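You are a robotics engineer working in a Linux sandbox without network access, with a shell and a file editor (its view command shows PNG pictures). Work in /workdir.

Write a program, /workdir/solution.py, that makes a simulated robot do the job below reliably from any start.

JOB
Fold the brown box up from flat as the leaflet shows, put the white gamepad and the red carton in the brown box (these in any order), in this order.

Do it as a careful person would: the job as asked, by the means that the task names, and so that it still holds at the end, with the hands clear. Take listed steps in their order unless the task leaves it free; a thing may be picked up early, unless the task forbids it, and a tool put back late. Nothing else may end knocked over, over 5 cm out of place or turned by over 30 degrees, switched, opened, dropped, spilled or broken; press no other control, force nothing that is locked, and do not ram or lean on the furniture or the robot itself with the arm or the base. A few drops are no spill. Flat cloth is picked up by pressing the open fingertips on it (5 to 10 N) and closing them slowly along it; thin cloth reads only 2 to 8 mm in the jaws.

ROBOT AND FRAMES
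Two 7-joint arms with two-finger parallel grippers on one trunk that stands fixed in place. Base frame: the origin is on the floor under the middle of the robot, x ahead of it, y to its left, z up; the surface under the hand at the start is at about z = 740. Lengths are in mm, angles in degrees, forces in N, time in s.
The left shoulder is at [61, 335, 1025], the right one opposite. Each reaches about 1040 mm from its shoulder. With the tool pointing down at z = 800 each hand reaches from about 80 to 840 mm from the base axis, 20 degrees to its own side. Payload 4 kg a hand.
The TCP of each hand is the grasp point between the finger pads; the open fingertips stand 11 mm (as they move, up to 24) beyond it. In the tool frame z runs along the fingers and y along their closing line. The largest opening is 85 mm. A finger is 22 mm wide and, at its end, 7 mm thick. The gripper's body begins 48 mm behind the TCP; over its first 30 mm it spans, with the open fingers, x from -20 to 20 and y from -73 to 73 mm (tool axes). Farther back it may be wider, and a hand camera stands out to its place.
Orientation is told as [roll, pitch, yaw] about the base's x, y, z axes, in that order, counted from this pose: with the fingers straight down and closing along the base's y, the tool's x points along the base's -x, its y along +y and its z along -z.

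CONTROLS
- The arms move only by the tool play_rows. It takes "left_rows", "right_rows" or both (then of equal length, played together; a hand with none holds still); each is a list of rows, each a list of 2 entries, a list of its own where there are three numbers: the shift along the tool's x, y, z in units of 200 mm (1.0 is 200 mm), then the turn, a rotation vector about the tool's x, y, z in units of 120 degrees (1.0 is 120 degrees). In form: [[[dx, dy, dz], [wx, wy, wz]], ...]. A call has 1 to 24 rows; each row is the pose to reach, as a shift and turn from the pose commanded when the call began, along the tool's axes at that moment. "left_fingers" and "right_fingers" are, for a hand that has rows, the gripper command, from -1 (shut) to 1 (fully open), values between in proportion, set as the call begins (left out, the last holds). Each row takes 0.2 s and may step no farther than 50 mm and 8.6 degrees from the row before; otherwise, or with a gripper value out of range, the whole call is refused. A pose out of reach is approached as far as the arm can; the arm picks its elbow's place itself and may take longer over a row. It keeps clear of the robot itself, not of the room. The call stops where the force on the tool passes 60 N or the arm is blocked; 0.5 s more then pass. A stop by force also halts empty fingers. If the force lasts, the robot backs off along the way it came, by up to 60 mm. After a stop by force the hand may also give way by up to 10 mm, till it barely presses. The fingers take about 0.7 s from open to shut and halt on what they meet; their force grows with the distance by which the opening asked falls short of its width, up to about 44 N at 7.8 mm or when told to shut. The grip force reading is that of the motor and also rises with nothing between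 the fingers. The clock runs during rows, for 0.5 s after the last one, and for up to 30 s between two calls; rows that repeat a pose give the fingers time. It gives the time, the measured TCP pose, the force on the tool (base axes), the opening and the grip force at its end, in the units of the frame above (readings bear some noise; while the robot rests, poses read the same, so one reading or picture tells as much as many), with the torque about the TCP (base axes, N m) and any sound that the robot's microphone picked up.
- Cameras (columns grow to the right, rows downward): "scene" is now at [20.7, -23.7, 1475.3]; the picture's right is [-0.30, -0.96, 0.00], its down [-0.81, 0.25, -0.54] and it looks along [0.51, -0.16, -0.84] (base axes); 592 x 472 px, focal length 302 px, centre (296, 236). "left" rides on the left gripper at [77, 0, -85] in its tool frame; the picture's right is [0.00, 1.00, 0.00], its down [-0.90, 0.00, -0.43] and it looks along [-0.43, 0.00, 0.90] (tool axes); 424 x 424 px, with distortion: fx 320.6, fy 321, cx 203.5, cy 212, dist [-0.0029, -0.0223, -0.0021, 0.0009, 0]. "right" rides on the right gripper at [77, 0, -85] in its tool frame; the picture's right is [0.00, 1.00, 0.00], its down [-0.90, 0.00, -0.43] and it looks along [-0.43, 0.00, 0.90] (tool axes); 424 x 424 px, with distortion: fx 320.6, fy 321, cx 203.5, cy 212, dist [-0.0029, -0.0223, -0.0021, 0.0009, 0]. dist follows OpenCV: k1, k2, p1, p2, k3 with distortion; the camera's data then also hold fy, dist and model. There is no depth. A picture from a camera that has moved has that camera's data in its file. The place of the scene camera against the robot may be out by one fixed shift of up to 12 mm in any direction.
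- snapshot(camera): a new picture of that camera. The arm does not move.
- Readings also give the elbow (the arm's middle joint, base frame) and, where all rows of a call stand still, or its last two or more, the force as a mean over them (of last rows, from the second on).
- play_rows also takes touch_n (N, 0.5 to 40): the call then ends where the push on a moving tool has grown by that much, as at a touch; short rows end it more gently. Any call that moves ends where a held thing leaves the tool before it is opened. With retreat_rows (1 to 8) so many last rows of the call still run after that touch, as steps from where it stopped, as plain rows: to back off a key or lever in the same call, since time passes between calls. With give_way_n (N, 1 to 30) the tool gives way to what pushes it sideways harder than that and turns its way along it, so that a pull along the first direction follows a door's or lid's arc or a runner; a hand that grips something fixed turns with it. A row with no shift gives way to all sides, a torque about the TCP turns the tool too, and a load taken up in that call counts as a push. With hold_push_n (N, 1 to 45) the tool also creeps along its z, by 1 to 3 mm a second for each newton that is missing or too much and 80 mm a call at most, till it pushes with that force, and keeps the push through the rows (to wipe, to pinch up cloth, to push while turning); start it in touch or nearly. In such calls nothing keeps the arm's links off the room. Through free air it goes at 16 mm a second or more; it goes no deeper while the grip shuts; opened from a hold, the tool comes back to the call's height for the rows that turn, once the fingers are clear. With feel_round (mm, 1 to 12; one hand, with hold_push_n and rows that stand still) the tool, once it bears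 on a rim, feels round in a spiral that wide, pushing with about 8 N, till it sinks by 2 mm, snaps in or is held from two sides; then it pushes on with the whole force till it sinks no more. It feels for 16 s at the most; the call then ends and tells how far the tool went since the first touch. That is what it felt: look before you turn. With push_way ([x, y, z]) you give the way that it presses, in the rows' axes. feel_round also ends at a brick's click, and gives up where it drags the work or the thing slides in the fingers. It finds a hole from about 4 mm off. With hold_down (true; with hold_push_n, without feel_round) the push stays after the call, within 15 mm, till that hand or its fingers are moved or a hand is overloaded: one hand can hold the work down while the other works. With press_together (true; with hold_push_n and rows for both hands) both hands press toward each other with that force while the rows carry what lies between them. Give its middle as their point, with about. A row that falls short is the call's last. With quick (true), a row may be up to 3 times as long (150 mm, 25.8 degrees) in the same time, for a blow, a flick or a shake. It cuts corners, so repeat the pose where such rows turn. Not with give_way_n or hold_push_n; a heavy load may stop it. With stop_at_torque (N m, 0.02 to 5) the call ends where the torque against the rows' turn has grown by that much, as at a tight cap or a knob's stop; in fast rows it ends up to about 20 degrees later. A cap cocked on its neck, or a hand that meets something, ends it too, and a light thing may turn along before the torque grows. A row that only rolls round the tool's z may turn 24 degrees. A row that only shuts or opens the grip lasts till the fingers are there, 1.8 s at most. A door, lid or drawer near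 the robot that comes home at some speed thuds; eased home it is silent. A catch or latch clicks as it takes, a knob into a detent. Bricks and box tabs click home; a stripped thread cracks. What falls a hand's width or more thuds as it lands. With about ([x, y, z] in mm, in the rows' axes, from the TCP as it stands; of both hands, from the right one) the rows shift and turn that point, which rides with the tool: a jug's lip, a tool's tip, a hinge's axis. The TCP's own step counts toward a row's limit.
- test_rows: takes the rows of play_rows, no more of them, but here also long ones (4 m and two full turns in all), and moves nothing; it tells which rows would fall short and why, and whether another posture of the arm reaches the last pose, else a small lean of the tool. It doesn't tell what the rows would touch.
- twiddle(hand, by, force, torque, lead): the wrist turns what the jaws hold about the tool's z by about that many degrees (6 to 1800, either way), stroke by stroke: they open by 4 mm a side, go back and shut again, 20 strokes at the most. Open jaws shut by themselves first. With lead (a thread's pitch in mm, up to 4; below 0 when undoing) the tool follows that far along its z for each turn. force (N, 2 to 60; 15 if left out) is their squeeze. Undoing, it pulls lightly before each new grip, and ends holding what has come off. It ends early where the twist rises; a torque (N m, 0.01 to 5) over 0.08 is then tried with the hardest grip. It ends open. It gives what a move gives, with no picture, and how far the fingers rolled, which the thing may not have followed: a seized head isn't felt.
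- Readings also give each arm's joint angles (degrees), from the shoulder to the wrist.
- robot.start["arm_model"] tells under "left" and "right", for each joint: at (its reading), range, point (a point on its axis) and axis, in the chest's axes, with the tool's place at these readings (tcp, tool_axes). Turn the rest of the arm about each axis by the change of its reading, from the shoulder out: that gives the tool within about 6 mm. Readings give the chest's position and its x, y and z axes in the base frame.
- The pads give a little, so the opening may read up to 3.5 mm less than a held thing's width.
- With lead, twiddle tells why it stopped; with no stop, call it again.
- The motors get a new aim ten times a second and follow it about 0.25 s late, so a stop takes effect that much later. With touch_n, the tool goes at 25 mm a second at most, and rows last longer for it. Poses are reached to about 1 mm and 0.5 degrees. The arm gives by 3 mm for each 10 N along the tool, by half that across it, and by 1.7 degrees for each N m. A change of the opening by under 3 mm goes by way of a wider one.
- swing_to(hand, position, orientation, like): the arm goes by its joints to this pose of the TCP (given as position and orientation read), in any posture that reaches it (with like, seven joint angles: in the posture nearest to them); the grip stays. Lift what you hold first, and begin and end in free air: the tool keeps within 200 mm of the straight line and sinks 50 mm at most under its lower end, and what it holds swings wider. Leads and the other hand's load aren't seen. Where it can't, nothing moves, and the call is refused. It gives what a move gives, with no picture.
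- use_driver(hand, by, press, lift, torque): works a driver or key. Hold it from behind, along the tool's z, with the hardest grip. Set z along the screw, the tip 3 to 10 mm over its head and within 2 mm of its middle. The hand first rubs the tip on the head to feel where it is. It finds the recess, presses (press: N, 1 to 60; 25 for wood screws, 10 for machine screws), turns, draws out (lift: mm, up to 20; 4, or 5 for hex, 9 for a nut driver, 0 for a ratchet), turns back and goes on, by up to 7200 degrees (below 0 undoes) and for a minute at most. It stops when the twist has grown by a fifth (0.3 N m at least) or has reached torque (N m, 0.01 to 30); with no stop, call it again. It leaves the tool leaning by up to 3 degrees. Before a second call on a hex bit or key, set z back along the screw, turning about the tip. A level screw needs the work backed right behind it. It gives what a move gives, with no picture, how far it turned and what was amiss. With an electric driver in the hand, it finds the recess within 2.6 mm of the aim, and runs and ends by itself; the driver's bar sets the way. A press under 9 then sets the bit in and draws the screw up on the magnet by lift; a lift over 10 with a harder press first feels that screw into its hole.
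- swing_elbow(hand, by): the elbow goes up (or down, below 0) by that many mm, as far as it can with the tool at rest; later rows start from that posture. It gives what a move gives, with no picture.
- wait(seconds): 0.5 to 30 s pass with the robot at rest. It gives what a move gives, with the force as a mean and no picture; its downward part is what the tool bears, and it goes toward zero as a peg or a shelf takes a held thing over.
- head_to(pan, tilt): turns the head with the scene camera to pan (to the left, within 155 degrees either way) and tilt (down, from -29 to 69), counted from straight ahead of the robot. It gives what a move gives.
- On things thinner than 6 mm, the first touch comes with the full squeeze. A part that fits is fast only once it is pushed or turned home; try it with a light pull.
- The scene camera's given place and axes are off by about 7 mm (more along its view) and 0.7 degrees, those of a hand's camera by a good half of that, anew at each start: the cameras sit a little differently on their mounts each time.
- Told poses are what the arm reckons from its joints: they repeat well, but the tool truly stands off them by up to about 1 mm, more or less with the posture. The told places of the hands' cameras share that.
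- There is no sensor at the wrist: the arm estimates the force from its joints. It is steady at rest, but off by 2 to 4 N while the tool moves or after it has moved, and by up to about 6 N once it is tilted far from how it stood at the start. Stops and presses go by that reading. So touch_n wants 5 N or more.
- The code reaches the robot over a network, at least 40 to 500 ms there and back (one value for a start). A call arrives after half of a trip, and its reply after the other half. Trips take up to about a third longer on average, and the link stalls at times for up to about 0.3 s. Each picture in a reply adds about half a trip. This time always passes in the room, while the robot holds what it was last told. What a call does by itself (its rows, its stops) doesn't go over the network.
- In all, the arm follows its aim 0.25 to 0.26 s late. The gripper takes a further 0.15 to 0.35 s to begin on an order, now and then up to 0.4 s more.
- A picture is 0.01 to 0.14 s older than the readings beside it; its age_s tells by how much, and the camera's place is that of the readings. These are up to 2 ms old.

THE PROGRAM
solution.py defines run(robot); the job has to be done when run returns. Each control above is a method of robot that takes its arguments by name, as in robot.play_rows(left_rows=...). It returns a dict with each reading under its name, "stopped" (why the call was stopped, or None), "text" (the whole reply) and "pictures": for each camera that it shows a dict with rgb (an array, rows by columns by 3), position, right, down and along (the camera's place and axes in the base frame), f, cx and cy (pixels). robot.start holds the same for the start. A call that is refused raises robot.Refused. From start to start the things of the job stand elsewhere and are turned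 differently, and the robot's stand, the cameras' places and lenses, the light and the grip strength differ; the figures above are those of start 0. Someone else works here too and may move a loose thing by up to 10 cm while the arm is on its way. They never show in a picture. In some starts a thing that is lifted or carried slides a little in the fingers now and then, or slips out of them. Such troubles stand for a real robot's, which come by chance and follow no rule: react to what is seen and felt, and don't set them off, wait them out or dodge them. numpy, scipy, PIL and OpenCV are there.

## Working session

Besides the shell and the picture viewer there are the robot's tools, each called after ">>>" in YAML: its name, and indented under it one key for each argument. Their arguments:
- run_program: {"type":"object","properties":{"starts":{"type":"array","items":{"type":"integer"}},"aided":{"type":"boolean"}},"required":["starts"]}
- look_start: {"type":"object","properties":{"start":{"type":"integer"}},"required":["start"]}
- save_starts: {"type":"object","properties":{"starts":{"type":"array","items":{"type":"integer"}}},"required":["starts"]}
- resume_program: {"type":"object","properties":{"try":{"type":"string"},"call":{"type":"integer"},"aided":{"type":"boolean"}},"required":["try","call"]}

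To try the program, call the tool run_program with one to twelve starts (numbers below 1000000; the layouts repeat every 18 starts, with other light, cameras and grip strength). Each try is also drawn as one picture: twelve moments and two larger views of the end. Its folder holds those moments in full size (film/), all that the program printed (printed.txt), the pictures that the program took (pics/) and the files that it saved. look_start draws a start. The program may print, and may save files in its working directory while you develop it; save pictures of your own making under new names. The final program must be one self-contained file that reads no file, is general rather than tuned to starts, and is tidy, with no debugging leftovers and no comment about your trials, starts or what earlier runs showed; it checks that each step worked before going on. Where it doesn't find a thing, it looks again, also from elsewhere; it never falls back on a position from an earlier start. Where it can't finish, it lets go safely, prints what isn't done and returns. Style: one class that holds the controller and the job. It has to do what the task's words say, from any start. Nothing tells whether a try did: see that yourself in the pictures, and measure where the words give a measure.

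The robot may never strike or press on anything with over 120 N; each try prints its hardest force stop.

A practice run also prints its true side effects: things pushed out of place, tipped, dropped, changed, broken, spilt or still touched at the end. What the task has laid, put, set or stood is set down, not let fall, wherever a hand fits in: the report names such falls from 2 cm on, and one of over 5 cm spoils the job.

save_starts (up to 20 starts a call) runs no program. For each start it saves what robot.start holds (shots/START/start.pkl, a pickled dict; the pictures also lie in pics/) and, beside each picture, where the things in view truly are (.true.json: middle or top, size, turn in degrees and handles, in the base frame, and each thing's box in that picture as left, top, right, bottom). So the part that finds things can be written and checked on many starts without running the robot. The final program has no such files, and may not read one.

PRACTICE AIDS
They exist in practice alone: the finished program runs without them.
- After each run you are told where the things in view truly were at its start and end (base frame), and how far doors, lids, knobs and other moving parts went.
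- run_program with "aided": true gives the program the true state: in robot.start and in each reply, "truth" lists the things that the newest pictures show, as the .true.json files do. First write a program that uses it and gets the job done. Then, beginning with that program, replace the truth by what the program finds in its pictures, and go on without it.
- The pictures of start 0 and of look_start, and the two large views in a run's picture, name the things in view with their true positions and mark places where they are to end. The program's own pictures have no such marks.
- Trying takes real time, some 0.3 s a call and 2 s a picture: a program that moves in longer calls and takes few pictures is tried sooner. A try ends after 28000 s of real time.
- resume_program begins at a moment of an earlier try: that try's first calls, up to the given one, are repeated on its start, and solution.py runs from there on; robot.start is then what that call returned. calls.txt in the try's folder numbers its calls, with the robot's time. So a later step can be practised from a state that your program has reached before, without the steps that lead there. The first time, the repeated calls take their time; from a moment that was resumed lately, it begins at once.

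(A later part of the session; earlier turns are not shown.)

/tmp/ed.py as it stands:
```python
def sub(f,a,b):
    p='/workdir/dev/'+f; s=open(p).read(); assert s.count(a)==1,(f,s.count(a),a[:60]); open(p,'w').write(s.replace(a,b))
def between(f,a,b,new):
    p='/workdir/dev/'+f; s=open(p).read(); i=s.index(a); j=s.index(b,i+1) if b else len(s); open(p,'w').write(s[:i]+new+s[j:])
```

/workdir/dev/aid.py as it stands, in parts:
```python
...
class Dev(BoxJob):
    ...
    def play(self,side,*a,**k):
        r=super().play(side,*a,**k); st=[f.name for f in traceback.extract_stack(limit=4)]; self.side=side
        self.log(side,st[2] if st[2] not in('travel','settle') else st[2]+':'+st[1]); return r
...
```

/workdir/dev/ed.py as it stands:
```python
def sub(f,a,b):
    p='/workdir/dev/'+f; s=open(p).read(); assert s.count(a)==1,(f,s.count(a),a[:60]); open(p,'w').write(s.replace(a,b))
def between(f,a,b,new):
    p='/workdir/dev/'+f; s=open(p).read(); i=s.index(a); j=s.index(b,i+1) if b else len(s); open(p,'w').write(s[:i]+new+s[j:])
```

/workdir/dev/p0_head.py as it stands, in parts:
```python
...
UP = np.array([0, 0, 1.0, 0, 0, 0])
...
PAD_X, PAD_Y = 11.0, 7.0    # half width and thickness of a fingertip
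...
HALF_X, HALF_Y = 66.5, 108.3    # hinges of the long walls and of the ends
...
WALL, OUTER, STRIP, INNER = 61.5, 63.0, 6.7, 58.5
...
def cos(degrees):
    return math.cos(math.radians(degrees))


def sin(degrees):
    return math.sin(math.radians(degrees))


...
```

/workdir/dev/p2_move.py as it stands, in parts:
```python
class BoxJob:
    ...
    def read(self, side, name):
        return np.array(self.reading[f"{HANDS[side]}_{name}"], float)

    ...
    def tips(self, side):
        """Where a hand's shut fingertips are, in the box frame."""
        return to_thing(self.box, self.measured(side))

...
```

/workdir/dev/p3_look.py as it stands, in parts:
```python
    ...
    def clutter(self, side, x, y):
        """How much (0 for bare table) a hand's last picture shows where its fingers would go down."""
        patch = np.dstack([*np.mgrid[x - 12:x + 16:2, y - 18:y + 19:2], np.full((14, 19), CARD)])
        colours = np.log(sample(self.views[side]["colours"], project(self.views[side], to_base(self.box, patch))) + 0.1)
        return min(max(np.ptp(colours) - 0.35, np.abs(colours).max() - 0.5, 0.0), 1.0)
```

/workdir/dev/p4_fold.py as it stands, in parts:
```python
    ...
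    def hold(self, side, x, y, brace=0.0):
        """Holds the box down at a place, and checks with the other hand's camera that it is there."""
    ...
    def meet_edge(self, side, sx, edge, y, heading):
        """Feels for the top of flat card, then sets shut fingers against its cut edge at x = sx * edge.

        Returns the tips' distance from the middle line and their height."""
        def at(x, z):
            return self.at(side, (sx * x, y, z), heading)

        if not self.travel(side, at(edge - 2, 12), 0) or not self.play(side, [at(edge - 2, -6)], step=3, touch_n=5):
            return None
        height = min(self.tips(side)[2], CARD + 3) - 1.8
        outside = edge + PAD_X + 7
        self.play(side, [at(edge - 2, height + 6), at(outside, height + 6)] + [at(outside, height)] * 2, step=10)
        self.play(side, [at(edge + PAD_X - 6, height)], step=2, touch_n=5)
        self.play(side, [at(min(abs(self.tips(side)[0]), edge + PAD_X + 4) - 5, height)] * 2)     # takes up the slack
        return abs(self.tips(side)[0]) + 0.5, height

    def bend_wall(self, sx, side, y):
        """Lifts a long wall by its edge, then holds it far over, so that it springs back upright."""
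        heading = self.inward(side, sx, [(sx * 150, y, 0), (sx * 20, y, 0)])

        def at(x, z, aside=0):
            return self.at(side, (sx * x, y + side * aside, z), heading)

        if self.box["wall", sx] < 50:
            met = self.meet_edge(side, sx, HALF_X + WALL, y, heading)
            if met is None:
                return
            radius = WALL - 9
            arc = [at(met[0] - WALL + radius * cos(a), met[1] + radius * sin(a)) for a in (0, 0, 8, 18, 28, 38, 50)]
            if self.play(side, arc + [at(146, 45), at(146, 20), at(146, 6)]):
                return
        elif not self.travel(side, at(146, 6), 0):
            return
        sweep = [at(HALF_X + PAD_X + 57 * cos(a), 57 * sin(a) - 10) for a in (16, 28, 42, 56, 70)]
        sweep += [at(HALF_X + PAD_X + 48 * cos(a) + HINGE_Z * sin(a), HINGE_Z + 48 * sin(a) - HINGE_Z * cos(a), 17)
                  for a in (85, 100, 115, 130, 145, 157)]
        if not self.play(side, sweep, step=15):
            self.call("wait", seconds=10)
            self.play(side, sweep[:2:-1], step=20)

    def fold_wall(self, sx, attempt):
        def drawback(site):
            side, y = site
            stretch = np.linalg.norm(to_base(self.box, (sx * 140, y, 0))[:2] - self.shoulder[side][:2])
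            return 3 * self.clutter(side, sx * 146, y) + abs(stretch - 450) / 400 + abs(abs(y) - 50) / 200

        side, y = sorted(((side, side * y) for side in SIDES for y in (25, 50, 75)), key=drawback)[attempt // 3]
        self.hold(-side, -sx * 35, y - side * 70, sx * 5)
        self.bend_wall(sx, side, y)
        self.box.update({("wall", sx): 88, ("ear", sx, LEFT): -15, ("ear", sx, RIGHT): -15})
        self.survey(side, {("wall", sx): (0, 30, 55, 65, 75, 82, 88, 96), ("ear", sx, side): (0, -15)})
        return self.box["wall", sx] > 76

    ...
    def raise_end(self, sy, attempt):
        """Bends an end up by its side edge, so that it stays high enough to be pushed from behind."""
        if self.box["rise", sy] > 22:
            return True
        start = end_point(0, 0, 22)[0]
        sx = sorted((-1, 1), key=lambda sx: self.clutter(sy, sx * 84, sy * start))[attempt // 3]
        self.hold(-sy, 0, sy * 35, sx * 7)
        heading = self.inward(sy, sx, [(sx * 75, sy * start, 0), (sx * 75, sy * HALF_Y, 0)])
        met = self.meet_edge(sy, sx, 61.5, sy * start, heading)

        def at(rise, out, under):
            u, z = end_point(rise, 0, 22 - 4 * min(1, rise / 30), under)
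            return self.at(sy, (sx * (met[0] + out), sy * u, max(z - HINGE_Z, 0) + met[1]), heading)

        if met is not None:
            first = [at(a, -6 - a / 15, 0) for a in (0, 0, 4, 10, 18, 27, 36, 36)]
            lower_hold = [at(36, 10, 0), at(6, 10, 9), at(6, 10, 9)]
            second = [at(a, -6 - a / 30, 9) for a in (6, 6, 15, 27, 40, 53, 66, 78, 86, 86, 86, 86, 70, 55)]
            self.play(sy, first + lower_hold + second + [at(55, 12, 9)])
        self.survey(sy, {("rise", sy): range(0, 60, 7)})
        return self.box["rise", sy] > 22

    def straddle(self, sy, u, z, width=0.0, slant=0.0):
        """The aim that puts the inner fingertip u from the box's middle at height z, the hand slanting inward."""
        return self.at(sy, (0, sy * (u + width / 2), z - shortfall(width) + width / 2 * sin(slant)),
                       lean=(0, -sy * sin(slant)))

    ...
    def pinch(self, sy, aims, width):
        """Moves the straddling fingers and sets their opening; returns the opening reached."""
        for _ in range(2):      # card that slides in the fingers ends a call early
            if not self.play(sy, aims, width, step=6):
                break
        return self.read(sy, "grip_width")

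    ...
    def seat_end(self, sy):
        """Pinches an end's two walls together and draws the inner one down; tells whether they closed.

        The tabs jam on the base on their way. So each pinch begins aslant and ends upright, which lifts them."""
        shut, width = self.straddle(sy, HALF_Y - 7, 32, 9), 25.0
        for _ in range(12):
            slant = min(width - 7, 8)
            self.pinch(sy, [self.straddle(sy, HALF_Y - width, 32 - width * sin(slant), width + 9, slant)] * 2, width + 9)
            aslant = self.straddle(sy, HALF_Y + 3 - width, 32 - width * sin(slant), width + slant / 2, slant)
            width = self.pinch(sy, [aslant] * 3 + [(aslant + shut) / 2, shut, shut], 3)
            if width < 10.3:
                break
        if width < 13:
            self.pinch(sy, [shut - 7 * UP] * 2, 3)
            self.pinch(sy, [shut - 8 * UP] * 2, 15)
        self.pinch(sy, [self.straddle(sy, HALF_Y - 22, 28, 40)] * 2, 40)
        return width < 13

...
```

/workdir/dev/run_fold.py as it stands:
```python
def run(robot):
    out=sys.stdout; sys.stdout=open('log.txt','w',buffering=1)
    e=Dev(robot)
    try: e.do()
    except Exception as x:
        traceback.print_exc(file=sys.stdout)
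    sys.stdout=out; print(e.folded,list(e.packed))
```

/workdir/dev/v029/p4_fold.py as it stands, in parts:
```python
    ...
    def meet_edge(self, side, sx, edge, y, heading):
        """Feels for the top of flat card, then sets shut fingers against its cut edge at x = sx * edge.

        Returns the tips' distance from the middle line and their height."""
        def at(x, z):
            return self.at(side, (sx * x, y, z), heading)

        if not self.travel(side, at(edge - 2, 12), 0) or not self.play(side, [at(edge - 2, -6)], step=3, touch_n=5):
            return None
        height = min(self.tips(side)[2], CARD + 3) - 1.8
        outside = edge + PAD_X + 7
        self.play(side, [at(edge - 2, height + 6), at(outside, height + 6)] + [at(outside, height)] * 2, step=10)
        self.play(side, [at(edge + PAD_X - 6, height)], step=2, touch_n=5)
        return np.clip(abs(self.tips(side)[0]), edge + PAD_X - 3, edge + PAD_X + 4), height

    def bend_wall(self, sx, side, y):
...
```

```bash
cd /workdir; cat dev/p1_vision.py; cat dev/pin.py; cat dev/mock.py | head -80
```

```text
# ---------------------------------------------------------------------- vision

def remounted(picture, mount):
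    """The picture with its camera shifted (mm) and turned (degrees) along its own axes."""
    axes = np.array([picture["right"], picture["down"], picture["along"]])
    return dict(picture, eye=picture["position"] + np.asarray(mount[:3]) @ axes,
                axes=Rotation.from_rotvec(mount[3:], degrees=True).as_matrix() @ axes)


def project(picture, points):
    seen = (points - picture["eye"]) @ picture["axes"].T
    depth = np.maximum(seen[..., 2], 20.0)
    x, y = seen[..., 0] / depth, seen[..., 1] / depth
    k1, k2, p1, p2, k3 = picture.get("dist", np.zeros(5))
    r = np.minimum(x * x + y * y, 1.5)
    gain = 1 + r * (k1 + r * (k2 + r * k3))
    x, y = x * gain + 2 * p1 * x * y + p2 * (r + 2 * x * x), y * gain + p1 * (r + 2 * y * y) + 2 * p2 * x * y
    return np.stack([picture["cx"] + picture["f"] * x, picture["cy"] + picture.get("fy", picture["f"]) * y], -1)


def sample(image, pixels):
    return cv2.remap(image, pixels.astype(np.float32), None, cv2.INTER_LINEAR)


def colour_maps(rgb):
    """Colours against the grey of the room; how brown and how red (0 to 1) each pixel is; where it is lit."""
    rgb = cv2.GaussianBlur(np.float32(rgb), (0, 0), 0.7) + 8
    light = rgb.mean(axis=2)
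    grey = (np.ptp(rgb, axis=2) < 0.28 * light) & (light > 0.55 * np.percentile(light, 90))
    colours = rgb / (np.median(rgb[grey], axis=0) if grey.any() else light.mean())
    red, green, blue = np.moveaxis(np.log(colours), 2, 0)
    redness = np.clip((red - green - np.maximum(green - blue, 0) - 0.06) / 0.35, 0, 1)
    brownness = np.clip((red - blue - 0.06) / 0.36, 0, 1) * (1 - redness)
    return {"colours": colours, "brown": brownness, "lit": np.float32(colours.mean(axis=2) > 0.45),
            "red": cv2.morphologyEx(redness, cv2.MORPH_CLOSE, np.ones((9, 9)))}


def gamepad_face(scale):
    """The gamepad from above, with its cross, label and buttons, at so many mm a pixel."""
    x, y = np.meshgrid(np.arange(-66, 66.1, scale), np.arange(-30, 30.1, scale))

    def patch(at_x, at_y, half_x, half_y, radius=0.0):
        off = np.hypot(np.maximum(abs(x - at_x) - half_x, 0), np.maximum(abs(y - at_y) - half_y, 0))
        return off <= radius

    face = np.full(x.shape + (3,), 0.85, np.float32)
    face[patch(0, 0, 41, 6, 19)] = 1.3
    face[patch(-35, 0, 12, 4) | patch(-35, 0, 4, 12)] = 0.3
    face[patch(-2.5, -10, 6, 2)] = 0.8
    face[patch(0, 11, 14.5, 5)] = 0.55, 0.9, 0.65
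    face[patch(24.5, -7.5, 0, 0, 5)] = 0.35, 0.75, 0.8
    face[patch(37, 0, 0, 0, 5)] = 1.25, 0.7, 0.35
    face[patch(49, 7.5, 0, 0, 5)] = 0.65, 0.4, 0.85
    return cv2.GaussianBlur(face, (0, 0), 0.8)


def carton_face(scale):
    x, y = np.meshgrid(np.arange(-48, 48.1, scale), np.arange(-36, 36.1, scale))
    return cv2.GaussianBlur(np.float32((abs(x) <= 32) & (abs(y) <= 20)), (0, 0), 2 / scale)


def blank_face(box, scale):
    face = np.zeros((2 * int(260 / scale) + 1, 2 * int(150 / scale) + 1), np.float32)
    for panel in box_panels({**box, "x": 0, "y": 0, "yaw": 0}):
        cv2.fillPoly(face, [np.int32(np.round(panel[:, :2] / scale) + np.array(face.shape[::-1]) // 2)], 1.0)
    return face


def match(picture, layer, face, scale, around, span, yaws):
    """Where a level face is best seen within span of a point (x, y, z): a pose with its score."""
    rows, columns = (scale * np.arange(-count, count + 1) for count in np.array(face.shape[:2]) // 2 + span // scale)
    grid = np.dstack([*np.meshgrid(columns, rows), np.zeros((len(rows), len(columns)))])
    floor = (0.35 * face.std()) ** 2 * face.size
    best = {"score": -1.0}
    for yaw in yaws:
        view = sample(picture[layer], project(picture, grid @ turn(yaw).T + around))
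        product = cv2.matchTemplate(view, face, cv2.TM_CCOEFF)
        scores = cv2.matchTemplate(view, face, cv2.TM_CCOEFF_NORMED) * np.clip(product / floor / 3, 0, 1)
        _, score, _, (column, row) = cv2.minMaxLoc(scores)
        if score > best["score"]:
            x, y, _ = turn(yaw) @ grid[row + face.shape[0] // 2, column + face.shape[1] // 2] + around
            best = {"x": x, "y": y, "yaw": float(yaw), "score": score}
    return best


def silhouette(picture, panels):
    mask = np.zeros(picture["lit"].shape, np.uint8)
    pixels = np.int32(8 * project(picture, np.vstack(panels)))
    for polygon in np.split(pixels, np.cumsum([len(panel) for panel in panels])[:-1]):
        cv2.fillPoly(mask, [polygon], 1, shift=3)
    return mask


def rough_box(picture, box, choices):
    """The pose, and the angles among the choices, with which the box best covers the brown in a picture."""
    evidence = np.where(picture["brown"] > 0.6, 1, -picture["lit"]).astype(np.int8)

    def cover(guess):
        return int(evidence[silhouette(picture, box_panels(guess)) > 0].sum())

    def better(guess, others, margin):
        best = max(others, key=cover)
        return best if cover(best) > cover(guess) + margin else guess

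    def refold(guess):
        for name, angles in choices.items():
            guess = better(guess, [{**guess, name: angle} for angle in angles], 250)
        return guess

    def shift(guess):
        for step in (32, 16, 8, 4):
            last = None
            while guess is not last:
                last = guess
                guess = better(guess, [{**guess, name: guess[name] + sign * size} for sign in SIDES
                                       for name, size in (("x", step), ("y", step), ("yaw", step / 2))], 20)
        return guess

    return max(shift(refold(shift(box))), refold(shift(refold(box))), key=cover)


def find_edges(picture, layer, panels, reach):
    """Looks for the colour's edge across the panels' outline.

    Returns the points that found it (as blends of the panels' corners), their normals, the edge's
    pixels, and the number of points at which the outline should have been in view."""
    corners, blends, ways = np.vstack(panels), [], []
    for ring in np.split(np.eye(len(corners)), np.cumsum([len(panel) for panel in panels])[:-1]):
        for start, end in zip(ring, np.roll(ring, 1, axis=0)):
            length = np.linalg.norm((end - start) @ corners)
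            for along in np.arange(4, length - 3, 5):
                blends.append(start + (end - start) * along / length)
                ways.append((end - start) / length)
    blends = np.array(blends)
    pixels = project(picture, blends @ corners)
    normals = (project(picture, (blends + ways) @ corners) - pixels) @ [[0, 1], [-1, 0]]
    normals /= np.linalg.norm(normals, axis=1, keepdims=True) + 1e-9

    def across(image, offsets):
        return sample(image, pixels[:, None] + normals[:, None] * np.asarray(offsets)[..., None])

    mask = silhouette(picture, panels)
    normals[across(mask, [2.5])[:, 0] > 0] *= -1
    on_outline = (across(mask, [-2.5, 2.5, 5, 8]) == [1, 0, 0, 0]).all(axis=1)
    offsets = np.arange(-reach, reach + 0.1, 0.25)
    steps = sum(across(picture[layer], offsets - k) - across(picture[layer], offsets + k) for k in (0.7, 1.5, 2.5)) / 3
    found = offsets[np.argmax(steps - 0.1 * abs(offsets) / reach, axis=1)][:, None]
    in_view = on_outline & (across(picture["lit"], [4, 7]).min(axis=1) > 0.5)
    good = in_view & (steps.max(axis=1) > 0.25) & (across(picture["lit"], found + [3, 5]).min(axis=1) > 0.5)
    return blends[good], normals[good], (pixels + found * normals)[good], int(in_view.sum())


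def fit_outline(pictures, layer, model, values, spread):
    """Fits the values named in spread, so that model(values) has the outline seen in pictures(values).

    The result's score is the share of the outline that lies on an edge."""
    names, scales = list(spread), np.array(list(spread.values()))
    prior = np.array([values[name] for name in names])

    def unpack(change):
        return {**values, **dict(zip(names, prior + change * scales))}

    def misses(change, edges):
        guess = unpack(change)
        corners = np.vstack(model(guess))
        return np.concatenate([((project(picture, blends @ corners) - targets) * normals).sum(axis=1)
                               for picture, (blends, normals, targets, _) in zip(pictures(guess), edges)] + [change])

    change = np.zeros(len(names))
    for reach in (12, 6, 4):
        guess = unpack(change)
        edges = [find_edges(picture, layer, model(guess), reach) for picture in pictures(guess)]
        change = least_squares(misses, change, args=(edges,), loss="cauchy", f_scale=reach / 4, max_nfev=20).x
    hits = np.sum(abs(misses(change, edges)[:-len(names)]) < 2)
    return {**unpack(change), "score": hits / max(sum(edge[3] for edge in edges), 20)}


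def ear_angle(picture, box, sx, sy):
    """The angle at which the flutes in the upper edge of a standing ear are seen."""
    def flutes(angle):
        _, _, _, _, outer, root = to_base(box, ear_outline(sx, sy, box["wall", sx], angle))
        line = root + np.linspace(0.2, 1.0, 21)[:, None] * (outer - root)
        aside = np.cross(outer - root, [0, 0, 1]) / np.linalg.norm(outer - root)
        lines = line + np.arange(-3, 4)[:, None, None] * aside
        light = np.log(sample(picture["colours"][..., 0], project(picture, lines)) + 0.05)
        return np.median(abs(light[:, 2:] - light[:, :-2]), axis=1).mean()

    return float(max(range(-45, 160, 3), key=flutes))


def spot(picture, name, around, span):
    """The pose of the gamepad or the carton, if it is seen lying within span of a place."""
    length, breadth, height = SIZES[name]
    layer, face, turns = ("colours", gamepad_face, 360) if name == GAMEPAD else ("red", carton_face, 180)
    top = TABLE + height + 1
    rough = match(picture, layer, face(3), 3, (around["x"], around["y"], top), span, range(0, turns, 10))
    if rough["score"] < 0.5:
        return None
    if name == GAMEPAD:
        fine = match(picture, layer, face(1), 1, (rough["x"], rough["y"], top), 8, rough["yaw"] + np.arange(-8, 9))
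        fine["size"] = SIZES[name]
    else:
        lying, on_end = {**rough, "size": SIZES[name]}, {**rough, "size": (breadth, height, length)}
        fine = max((fit_outline(lambda _: [picture], layer, block_panels, guess, {"x": 10, "y": 10, "yaw": 10})
                    for guess in (lying, {**lying, "yaw": rough["yaw"] + 90}, on_end)), key=lambda fit: fit["score"])
    return fine if rough["score"] + fine["score"] > 1.15 else None


import sys,re
for run in sys.argv[1:]:
    print('==',run); o=''
    for l in open(f'/workdir/runs/{run}/log.txt'):
        m=re.match(r'(\d+) (pinch|lock_end|stand_end|roll_end|seat_end) ([lr]) \[(.*?)\] e(\S+) F\[(.*?)\] w(\S+)',l)
        if m:
            a=re.search(m[3].upper()+r'\[[^\]|]*\|(.*?)\]',l); p=m[4].split()
            o+=f"{m[2][0]}({abs(float(p[1])):.0f},{float(p[2]):.0f})w{float(m[7]):.0f}:{a[1].replace(' ','/') if a else ''}{' CLICK' if 'click' in l else ''} "
        if l.startswith('STEP lock'): print(o,l.strip()); o=''
import sys,pickle,json,glob,os,numpy as np,cv2,traceback
from scipy.spatial.transform import Rotation as Ro
sys.path.insert(0,'/workdir'); import solution as S
os.makedirs('/tmp/mock',exist_ok=True); os.chdir('/tmp/mock')
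import math
Rot=Ro
exec(open('/workdir/dev/kin.py').read())
class Fake:
    class Refused(Exception): pass
    def __init__(s,n):
        s.start=pickle.load(open(f'/workdir/shots/{n}/start.pkl','rb')); s.t=0; s.calls=0
        T={}
        for f in glob.glob(f'/workdir/shots/{n}/pics/*.true.json'):
            d=json.load(open(f)); T.update({t['name']:t for t in (d if isinstance(d,list) else d['things'])})
        s.pose={k:dict(x=T[k]['centre'][0],y=T[k]['centre'][1],yaw=T[k]['yaw'],size=S.SIZES.get(k)) for k in ('brown box',*S.SIZES)}
        s.pose['brown box']['yaw']=s.pose['brown box']['yaw']%180-90
        s.P={h:np.array(s.start[h+'_position']) for h in('left','right')}; s.R={h:np.diag([-1.,1,-1]) for h in s.P}; s.w={h:85. for h in s.P}; s.held=None; s.arm={h:Arm(s.start,h) for h in s.P}; s.q={h:s.arm[h].at.copy() for h in s.P}; s.worst=0
    def rep(s,stopped=None):
        s.calls+=1; s.t+=.9; r=dict(stopped=stopped,text='left click',time_s=s.t)
        for h in s.P:
            P=s.P[h].copy(); low=max(742.5-(P+24.2*s.R[h][:,2])[2],0)*(s.w[h]<5); P[2]+=low
            pin=s.__dict__.setdefault('pin',{})
            if low>10: P[:2]=pin.setdefault(h,P[:2].copy())
            else: pin.pop(h,0)
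            r.update({h+'_position':P,h+'_orientation':Ro.from_matrix(s.R[h]@np.diag([-1.,1,-1])).as_euler('xyz',degrees=True),h+'_contact_force':(P-s.P[h])*1.7,h+'_grip_width':s.w[h],h+'_elbow':s.arm[h].fk(s.q[h])[2][3],h+'_joint angles':s.q[h].copy()})
        return r
    def play_rows(s,**k):
        h='left' if 'left_rows' in k else 'right'; P,R=s.P[h].copy(),s.R[h].copy(); q=3 if k.get('quick') else 1; assert len(k[h+'_rows'])<=24
        if h+'_fingers' in k:
            w=(k[h+'_fingers']+1)*42.5
            if h=='right':
                s.held=None
                for n,ww in ((S.GAMEPAD,52),(S.CARTON,60)):
                    if np.hypot(s.pose[n]['x']-P[0],s.pose[n]['y']-P[1])<10 and P[2]<800 and w<ww: w=ww; s.held=n
            s.w[h]=w
        for d,w in k[h+'_rows']:
            p=P+R@np.array(d)*200; r=R@Ro.from_rotvec(np.array(w)*120,degrees=True).as_matrix()
            assert np.linalg.norm(p-s.P[h])<=50*q and np.degrees(Ro.from_matrix(s.R[h].T@r).magnitude())<=8.6*q,'step'
            if s.held and h=='right': s.pose[s.held].update(x=p[0],y=p[1],yaw=s.pose[s.held]['yaw']+Ro.from_matrix(r@s.R[h].T).as_rotvec(degrees=True)[2])
            s.P[h],s.R[h]=p,r; s.t+=.2; s.q[h],e=s.arm[h].ik(p,r,s.q[h])
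            if e>3: print('SHORT',h,round(e),s.q[h])
            s.worst=min(s.worst,s.arm[h].fk(s.q[h])[2][3][1])
        return s.rep('touch' if k.get('touch_n')==5 else None)
    def swing_to(s,hand,position,orientation,like):
        a=s.arm[hand]; p0=s.P[hand]; s.P[hand]=p1=np.array(position); s.R[hand]=Ro.from_euler('xyz',orientation,degrees=True).as_matrix()@np.diag([-1.,1,-1]); like=np.array(like)
        W=[a.fk(s.q[hand]+(like-s.q[hand])*u) for u in np.linspace(0,1,11)]; P=np.array([w[0] for w in W]); d=(p1-p0)/max(np.linalg.norm(p1-p0),1e-6)
        dev=np.linalg.norm(np.cross(P-p0,d),axis=1).max(); sink=min(p0[2],p1[2])-P[:,2].min(); e=np.linalg.norm(P[-1]-p1)
        if s.t>12:
            if hand=='right': s.worst=min([s.worst]+[w[2][3][1] for w in W])
            if dev>45 or sink>15 or e>1: print('SWING',hand,round(dev),round(sink),round(e),s.q[hand].round(),like.round())
        s.q[hand]=like; s.t+=6 if s.t<12 else 3; return s.rep()
    def wait(s,seconds): s.t+=seconds; return s.rep()
    def head_to(s,**k): return s.rep()
    def snapshot(s,camera):
        p=dict(s.start['pictures'][camera])
        if camera!='scene':
            R=s.R[camera]; p.update(position=s.P[camera]+R@[77,0,-85],right=R@[0,1,0],down=R@[-.903,0,-.43],along=R@[-.43,0,.903])
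        else: p.update(position=np.array([20,0,1475.]),right=np.array([0,-1,0.]),down=np.array([-.819,0,-.574]),along=np.array([.574,0,-.819]))
        q=S.remounted(p,np.zeros(6)); im=np.full(p['rgb'].shape,180,np.uint8); q['lit']=im[...,0]
        b={**s.job.box,**s.pose['brown box']}
        st=[f.name for f in traceback.extract_stack()]
        if 'raise_end' in st and 'hold' not in st: b['rise',1 if camera=='left' else -1]=35
        im[S.silhouette(q,S.box_panels(b))>0]=(170,135,90)
        g=s.pose[S.GAMEPAD]; H=cv2.getPerspectiveTransform(np.float32([[0,0],[132,0],[132,60],[0,60]]),np.float32(S.project(q,S.to_base(g,[(-66,-30,22),(66,-30,22),(66,30,22),(-66,30,22)]))))
        if np.abs(S.project(q,S.to_base(g,(0,0,22)))-220).max()<300: cv2.warpPerspective(np.uint8(S.gamepad_face(1)*180),H,im.shape[1::-1],im,borderMode=cv2.BORDER_TRANSPARENT)
        im[S.silhouette(q,S.block_panels(s.pose[S.CARTON]))>0]=(180,50,50)
        p['rgb']=im; s.t+=.4; return {'pictures':{camera:p}}
ea=S.ear_angle; S.ear_angle=lambda *a:(ea(*a),92.)[1]
for n in map(int,sys.argv[1:]):
    r=Fake(n); j=getattr(S,'Dev',S.BoxJob)(r); r.job=j; out=sys.stdout; sys.stdout=open(f'log{n}.txt','w')
    try: j.do()
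    except Exception: traceback.print_exc()
    sys.stdout.close(); sys.stdout=out; print(n,j.folded,{k:S.to_thing(j.box,[v['x'],v['y'],740]).round()[:2].tolist() for k,v in j.packed.items()},round(r.t),r.calls,round(r.worst),open(f'log{n}.txt').read().split('\n')[-2][:70])
```

```bash
cd /workdir; mkdir -p dev/v030; cp dev/p?_*.py dev/v030/; cat > /tmp/e1.py <<'EOF'
exec(open('/workdir/dev/ed.py').read())
F='p4_fold.py'
sub(F,'''        self.play(side, [at(min(abs(self.tips(side)[0]), edge + PAD_X + 4) - 5, height)] * 2)     # takes up the slack
        return abs(self.tips(side)[0]) + 0.5, height
''','''        return np.clip(abs(self.tips(side)[0]), edge + PAD_X - 3, edge + PAD_X + 4), height
''')
sub(F,'def bend_wall(self, sx, side, y):','def bend_wall(self, sx, side, y, bite):')
sub(F,'radius = WALL - 9','radius = WALL - bite')
sub(F,'57 * sin(a) - 10) for a in (16, 28, 42, 56, 70)]','57 * sin(a) - 10, (a - 16) * 0.65) for a in (16, 28, 42, 56, 70)]')
sub(F,'HINGE_Z * cos(a), 17)','HINGE_Z * cos(a), 52)')
sub(F,'abs(abs(y) - 50) / 200','abs(side * y - 15) / 200')
sub(F,'for y in (25, 50, 75)','for y in (-10, 15, 40)')
sub(F,'y - side * 70, sx * 5)','y - side * 35, sx * 5)')
sub(F,'self.bend_wall(sx, side, y)','self.bend_wall(sx, side, y, 15 + 2 * attempt)')
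between(F,'        sx = sorted((-1, 1), key=lambda sx: self.clutter(sy','        self.hold(-sy, 0, sy * 35','''
        def drawback(sx):
            return self.clutter(sy, sx * 84, sy * start) + np.linalg.norm(self.at(sy, (sx * 75, sy * start, 0))[4:])

        sx, bite = sorted((-1, 1), key=drawback)[attempt // 2 % 2], 10 + attempt
''')
sub(F,'at(a, -6 - a / 15, 0)','at(a, -bite, 0)')
sub(F,'''            self.pinch(sy, [shut - 7 * UP] * 2, 3)
            self.pinch(sy, [shut - 8 * UP] * 2, 15)
''','''            drawn = self.straddle(sy, HALF_Y - 7, 26, 14, 9)
            self.pinch(sy, [drawn] * 2, 3)
            self.pinch(sy, [drawn - 2 * UP] * 2, 20)
''')
EOF
python3 /tmp/e1.py; dev/mk.sh < dev/run_fold.py; python3 dev/mock.py 9 15 5 13; grep -n "raise_end" runs/030_start41/log.txt | head -60
```

```text
9 True {'white gamepad': [1.0, 24.0], 'red carton': [1.0, -68.0]} 555 216 -355 Done: the box is folded up and both things lie in it.
15 True {'white gamepad': [0.0, 25.0], 'red carton': [0.0, -69.0]} 566 221 -338 Done: the box is folded up and both things lie in it.
5 True {'white gamepad': [-0.0, 23.0], 'red carton': [0.0, -69.0]} 566 221 -386 Done: the box is folded up and both things lie in it.
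13 True {'white gamepad': [0.0, 23.0], 'red carton': [0.0, -71.0]} 556 216 -324 Done: the box is folded up and both things lie in it.
154:378 raise_end l [-84.2 166.   67. ] e0.5 F[ 0.   0.2 -1. ] w0.0 q3 9 q7 -24 el160 F88 N89 L[91 92|36 1 1] R[91 94] [ 2.2 -1.8 -0.7]
159:STEP raise_end (1, 0) True t382
205:467 raise_end r [ -85.3 -165.9   68.5] e0.2 F[ 2.  -0.2  2.4] w0.0 q3 10 q7 -17 el-301 F87 N89 L[90 90|90 90 89] R[91 94|4 0 1] [2.2 0.7 0.1]
210:STEP raise_end (-1, 0) False t471
218:491 raise_end r [ -86.3 -165.7   68.1] e0.6 F[3.4 0.5 2. ] w0.0 q3 10 q7 -18 el-300 F87 N89 L[90 90|90 90 89] R[91 94|11 1 0] [2.5 0.1 0.7]
223:STEP raise_end (-1, 1) False t495
231:515 raise_end r [ -86.8 -166.4   68. ] e0.7 F[1.  0.6 1.7] w0.0 q3 10 q7 -15 el-302 F87 N89 L[90 90|90 90 89] R[91 94|12 1 1] [ 1.7 -0.7  0.7]
236:STEP raise_end (-1, 2) False t519
251:556 raise_end r [  87.4 -165.6   67.5] e0.6 F[-0.2 -1.8  0.9] w0.0 q3 -6 q7 153 el-354 F87 N89 L[90 90|90 90 89] R[91 94|38 1 1] [ 2.3 -0.4 -1.1]
257:STEP raise_end (-1, 3) True t568
```

>>> run_program:
  starts: [54,55,57,60,62,68,71,45,51,47,40,41]
  aided: true

```text
start 54: the program ran to its end; ended at 746 s after 303 calls; force stops 2, the hardest at 60 N; side effects: none; picture: runs/031_start54/film.png
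truly, at the start (base frame, mm): brown box middle [477.0, -23.0, 741.0], turned 73.0 degrees; white gamepad middle [464.0, -344.0, 752.0], turned 137.0 degrees; brown box inside top [473.0, -22.0, 743.0], turned 73.0 degrees; red carton middle [598.0, -240.0, 755.0], turned -177.0 degrees; brown box back wall middle [383.0, 5.0, 741.0], turned to 0.0 degrees (shut 90.0, open 0.0); brown box right outer wall middle [517.0, 111.0, 741.0], turned to 0.0 degrees (shut 90.0, open 0.0); brown box right back ear middle [423.0, 134.0, 741.0], turned to 0.0 degrees (shut 90.0, open 0.0); brown box front wall middle [571.0, -51.0, 741.0], turned to 0.0 degrees (shut 90.0, open 0.0); brown box right wall top middle [527.0, 145.0, 741.0], turned to 0.0 degrees (shut 90.0, open 0.0); brown box right front ear middle [608.0, 79.0, 741.0], turned to 0.0 degrees (shut 90.0, open 0.0); brown box right inner wall middle [537.0, 178.0, 741.0], turned to 0.0 degrees (shut 90.0, open 0.0); brown box left outer wall middle [437.0, -157.0, 741.0], turned to 0.0 degrees (shut 90.0, open 0.0); brown box left back ear middle [346.0, -124.0, 741.0], turned to 0.0 degrees (shut 90.0, open 0.0); brown box left front ear middle [531.0, -180.0, 741.0], turned to 0.0 degrees (shut 90.0, open 0.0); brown box left wall top middle [427.0, -190.0, 741.0], turned to 0.0 degrees (shut 90.0, open 0.0); brown box left inner wall middle [417.0, -223.0, 741.0], turned to 0.0 degrees (shut 90.0, open 0.0)
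truly, at the end (base frame, mm): brown box middle [541.0, -40.0, 741.0], turned 86.0 degrees; white gamepad middle [464.0, -344.0, 752.0], turned 137.0 degrees; brown box inside top [537.0, -40.0, 743.0], turned 86.0 degrees; red carton middle [620.0, -240.0, 755.0], turned 173.0 degrees; swab tube middle [405.0, 354.0, 780.0], turned -90.0 degrees; red tube cap middle [405.0, 291.0, 750.0], turned 90.0 degrees; brown box left inner wall middle [526.0, -246.0, 765.0], turned to 1.0 degrees (shut 90.0, open 0.0); blue spray cap middle [405.0, 417.0, 753.0], turned 90.0 degrees; brown box left wall top middle [528.0, -213.0, 757.0], turned to 1.1 degrees (shut 90.0, open 0.0); dusting brush middle [405.0, 480.0, 777.0], turned -90.0 degrees; brown box left back ear middle [495.0, -141.0, 774.0], turned to 91.0 degrees (shut 90.0, open 0.0); black tray middle [570.0, 425.0, 754.0], turned -90.0 degrees; brown box left outer wall middle [531.0, -179.0, 749.0], turned to 13.0 degrees (shut 90.0, open 0.0); brown box left front ear middle [572.0, -147.0, 774.0], turned to 90.1 degrees (shut 90.0, open 0.0); pocket spray middle [405.0, 543.0, 783.0], turned -90.0 degrees; brown box right wall top middle [548.0, 65.0, 804.0], turned to 93.3 degrees (shut 90.0, open 0.0)
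truly, parts that move: brown box back wall turns from 90 (shut) to 0 (open) degrees: 0 at the start, 0 to 145.1 on the way, 86.3 at the end; brown box right outer wall turns from 90 (shut) to 0 (open) degrees: 0 at the start, 0 to 90.5 on the way, 89.5 at the end; brown box right back ear turns from 90 (shut) to 0 (open) degrees: 0 at the start, -24.2 to 159.2 on the way, 89.6 at the end; brown box front wall turns from 90 (shut) to 0 (open) degrees: 0 at the start, 0 to 144.7 on the way, 86.1 at the end; brown box right wall top turns from 90 (shut) to 0 (open) degrees: 0 at the start, -1.7 to 98.5 on the way, 93.3 at the end; brown box right front ear turns from 90 (shut) to 0 (open) degrees: 0 at the start, -22.9 to 158.6 on the way, 89.5 at the end; brown box right inner wall turns from 90 (shut) to 0 (open) degrees: 0 at the start, -3.4 to 110.9 on the way, 86 at the end; brown box left outer wall turns from 90 (shut) to 0 (open) degrees: 0 at the start, 0 to 13.6 on the way, 13 at the end
False []

start 55: the program ran to its end; ended at 214 s after 107 calls; force stops 2, the hardest at 60 N; side effects: none; picture: runs/031_start55/film.png
truly, at the start (base frame, mm): brown box middle [516.0, -27.0, 741.0], turned 129.0 degrees; white gamepad middle [463.0, -399.0, 752.0], turned 66.0 degrees; brown box inside top [513.0, -29.0, 743.0], turned 129.0 degrees; red carton middle [578.0, -341.0, 755.0], turned -172.0 degrees; brown box right outer wall middle [428.0, 83.0, 741.0], turned to 0.0 degrees (shut 90.0, open 0.0); brown box right wall top middle [406.0, 110.0, 741.0], turned to 0.0 degrees (shut 90.0, open 0.0); brown box right front ear middle [507.0, 139.0, 741.0], turned to 0.0 degrees (shut 90.0, open 0.0); brown box right inner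 wall middle [385.0, 136.0, 741.0], turned to 0.0 degrees (shut 90.0, open 0.0); brown box right back ear middle [356.0, 18.0, 741.0], turned to 0.0 degrees (shut 90.0, open 0.0); brown box front wall middle [592.0, 35.0, 741.0], turned to 0.0 degrees (shut 90.0, open 0.0); brown box back wall middle [439.0, -88.0, 741.0], turned to 0.0 degrees (shut 90.0, open 0.0); brown box left back ear middle [525.0, -192.0, 741.0], turned to 0.0 degrees (shut 90.0, open 0.0); red tube cap middle [455.0, 291.0, 750.0], turned 90.0 degrees; swab tube middle [455.0, 354.0, 780.0], turned -90.0 degrees; brown box left outer wall middle [603.0, -136.0, 741.0], turned to 0.0 degrees (shut 90.0, open 0.0); brown box left front ear middle [676.0, -71.0, 741.0], turned to 0.0 degrees (shut 90.0, open 0.0)
truly, at the end (base frame, mm): brown box middle [552.0, 0.0, 741.0], turned 135.0 degrees; white gamepad middle [463.0, -399.0, 752.0], turned 66.0 degrees; brown box inside top [549.0, -3.0, 743.0], turned 135.0 degrees; red carton middle [578.0, -341.0, 755.0], turned -172.0 degrees; swab tube middle [455.0, 354.0, 780.0], turned -90.0 degrees; red tube cap middle [455.0, 291.0, 750.0], turned 90.0 degrees; blue spray cap middle [455.0, 417.0, 753.0], turned 90.0 degrees; dusting brush middle [455.0, 480.0, 777.0], turned -90.0 degrees; brown box right inner wall middle [404.0, 147.0, 742.0], turned to -0.2 degrees (shut 90.0, open 0.0); brown box right front ear middle [525.0, 164.0, 742.0], turned to 0.8 degrees (shut 90.0, open 0.0); black tray middle [620.0, 425.0, 754.0], turned -90.0 degrees; brown box right wall top middle [428.0, 123.0, 742.0], turned to -0.2 degrees (shut 90.0, open 0.0); pocket spray middle [455.0, 543.0, 783.0], turned -90.0 degrees; brown box left back ear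 middle [580.0, -164.0, 744.0], turned to 0.2 degrees (shut 90.0, open 0.0); brown box right outer wall middle [453.0, 98.0, 742.0], turned to 0.4 degrees (shut 90.0, open 0.0); brown box back wall middle [483.0, -70.0, 744.0], turned to 5.3 degrees (shut 90.0, open 0.0)
truly, parts that move: brown box right outer wall turns from 90 (shut) to 0 (open) degrees: 0 at the start, 0 to 0.7 on the way, 0.4 at the end; brown box right wall top turns from 90 (shut) to 0 (open) degrees: 0 at the start, -0.2 to 0 on the way, -0.2 at the end; brown box right front ear turns from 90 (shut) to 0 (open) degrees: 0 at the start, 0 to 0.9 on the way, 0.8 at the end; brown box right inner wall turns from 90 (shut) to 0 (open) degrees: 0 at the start, -0.2 to 0 on the way, -0.2 at the end; brown box right back ear turns from 90 (shut) to 0 (open) degrees: 0 at the start, 0 to 0.8 on the way, 0.7 at the end; brown box front wall turns from 90 (shut) to 0 (open) degrees: 0 at the start, 0 to 0.6 on the way, 0.6 at the end; brown box back wall turns from 90 (shut) to 0 (open) degrees: 0 at the start, 0 to 6.2 on the way, 5.3 at the end; brown box left back ear turns from 90 (shut) to 0 (open) degrees: 0 at the start, 0 to 0.3 on the way, 0.2 at the end
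False []

start 57: the program ran to its end; ended at 279 s after 105 calls; force stops 0; side effects: none; picture: runs/031_start57/film.png
truly, at the start (base frame, mm): brown box middle [515.0, 51.0, 741.0], turned 62.0 degrees; white gamepad middle [471.0, -350.0, 752.0], turned 3.0 degrees; brown box inside top [511.0, 53.0, 743.0], turned 62.0 degrees; red carton middle [589.0, -245.0, 755.0], turned -131.0 degrees; brown box right outer wall middle [581.0, 174.0, 741.0], turned to 0.0 degrees (shut 90.0, open 0.0); brown box right back ear middle [493.0, 216.0, 741.0], turned to 0.0 degrees (shut 90.0, open 0.0); brown box right wall top middle [598.0, 205.0, 741.0], turned to 0.0 degrees (shut 90.0, open 0.0); brown box back wall middle [428.0, 98.0, 741.0], turned to 0.0 degrees (shut 90.0, open 0.0); brown box right inner wall middle [614.0, 235.0, 741.0], turned to 0.0 degrees (shut 90.0, open 0.0); brown box right front ear middle [664.0, 124.0, 741.0], turned to 0.0 degrees (shut 90.0, open 0.0); brown box front wall middle [601.0, 4.0, 741.0], turned to 0.0 degrees (shut 90.0, open 0.0); red tube cap middle [405.0, 291.0, 750.0], turned 90.0 degrees; brown box left inner wall middle [415.0, -133.0, 741.0], turned to 0.0 degrees (shut 90.0, open 0.0); swab tube middle [405.0, 354.0, 780.0], turned -90.0 degrees; brown box left wall top middle [431.0, -103.0, 741.0], turned to 0.0 degrees (shut 90.0, open 0.0); brown box left front ear middle [536.0, -114.0, 741.0], turned to 0.0 degrees (shut 90.0, open 0.0)
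truly, at the end (base frame, mm): brown box middle [515.0, 51.0, 741.0], turned 62.0 degrees; white gamepad middle [471.0, -350.0, 752.0], turned 3.0 degrees; brown box inside top [511.0, 53.0, 743.0], turned 62.0 degrees; red carton middle [589.0, -245.0, 755.0], turned -131.0 degrees; swab tube middle [405.0, 354.0, 780.0], turned -90.0 degrees; red tube cap middle [405.0, 291.0, 750.0], turned 90.0 degrees; blue spray cap middle [405.0, 417.0, 753.0], turned 90.0 degrees; dusting brush middle [405.0, 480.0, 777.0], turned -90.0 degrees; brown box right back ear middle [493.0, 216.0, 741.0], turned to 0.0 degrees (shut 90.0, open 0.0); black tray middle [570.0, 425.0, 754.0], turned -90.0 degrees; brown box left inner wall middle [415.0, -133.0, 741.0], turned to 0.0 degrees (shut 90.0, open 0.0); pocket spray middle [405.0, 543.0, 783.0], turned -90.0 degrees; brown box right wall top middle [598.0, 205.0, 741.0], turned to 0.0 degrees (shut 90.0, open 0.0); brown box right inner wall middle [614.0, 235.0, 741.0], turned to 0.0 degrees (shut 90.0, open 0.0); brown box right outer wall middle [581.0, 174.0, 741.0], turned to 0.0 degrees (shut 90.0, open 0.0); brown box left wall top middle [431.0, -103.0, 741.0], turned to 0.0 degrees (shut 90.0, open 0.0)
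truly, parts that move: brown box right outer wall turns from 90 (shut) to 0 (open) degrees: 0 at the start, 0 to 0 on the way, 0 at the end; brown box right back ear turns from 90 (shut) to 0 (open) degrees: 0 at the start, 0 to 0 on the way, 0 at the end; brown box right wall top turns from 90 (shut) to 0 (open) degrees: 0 at the start, 0 to 0 on the way, 0 at the end; brown box back wall turns from 90 (shut) to 0 (open) degrees: 0 at the start, 0 to 0 on the way, 0 at the end; brown box right inner wall turns from 90 (shut) to 0 (open) degrees: 0 at the start, 0 to 0 on the way, 0 at the end; brown box right front ear turns from 90 (shut) to 0 (open) degrees: 0 at the start, 0 to 0 on the way, 0 at the end; brown box front wall turns from 90 (shut) to 0 (open) degrees: 0 at the start, 0 to 0 on the way, 0 at the end; brown box left inner wall turns from 90 (shut) to 0 (open) degrees: 0 at the start, 0 to 0 on the way, 0 at the end
False []

start 60: the program ran to its end; ended at 690 s after 260 calls; force stops 0; side effects: none; picture: runs/031_start60/film.png
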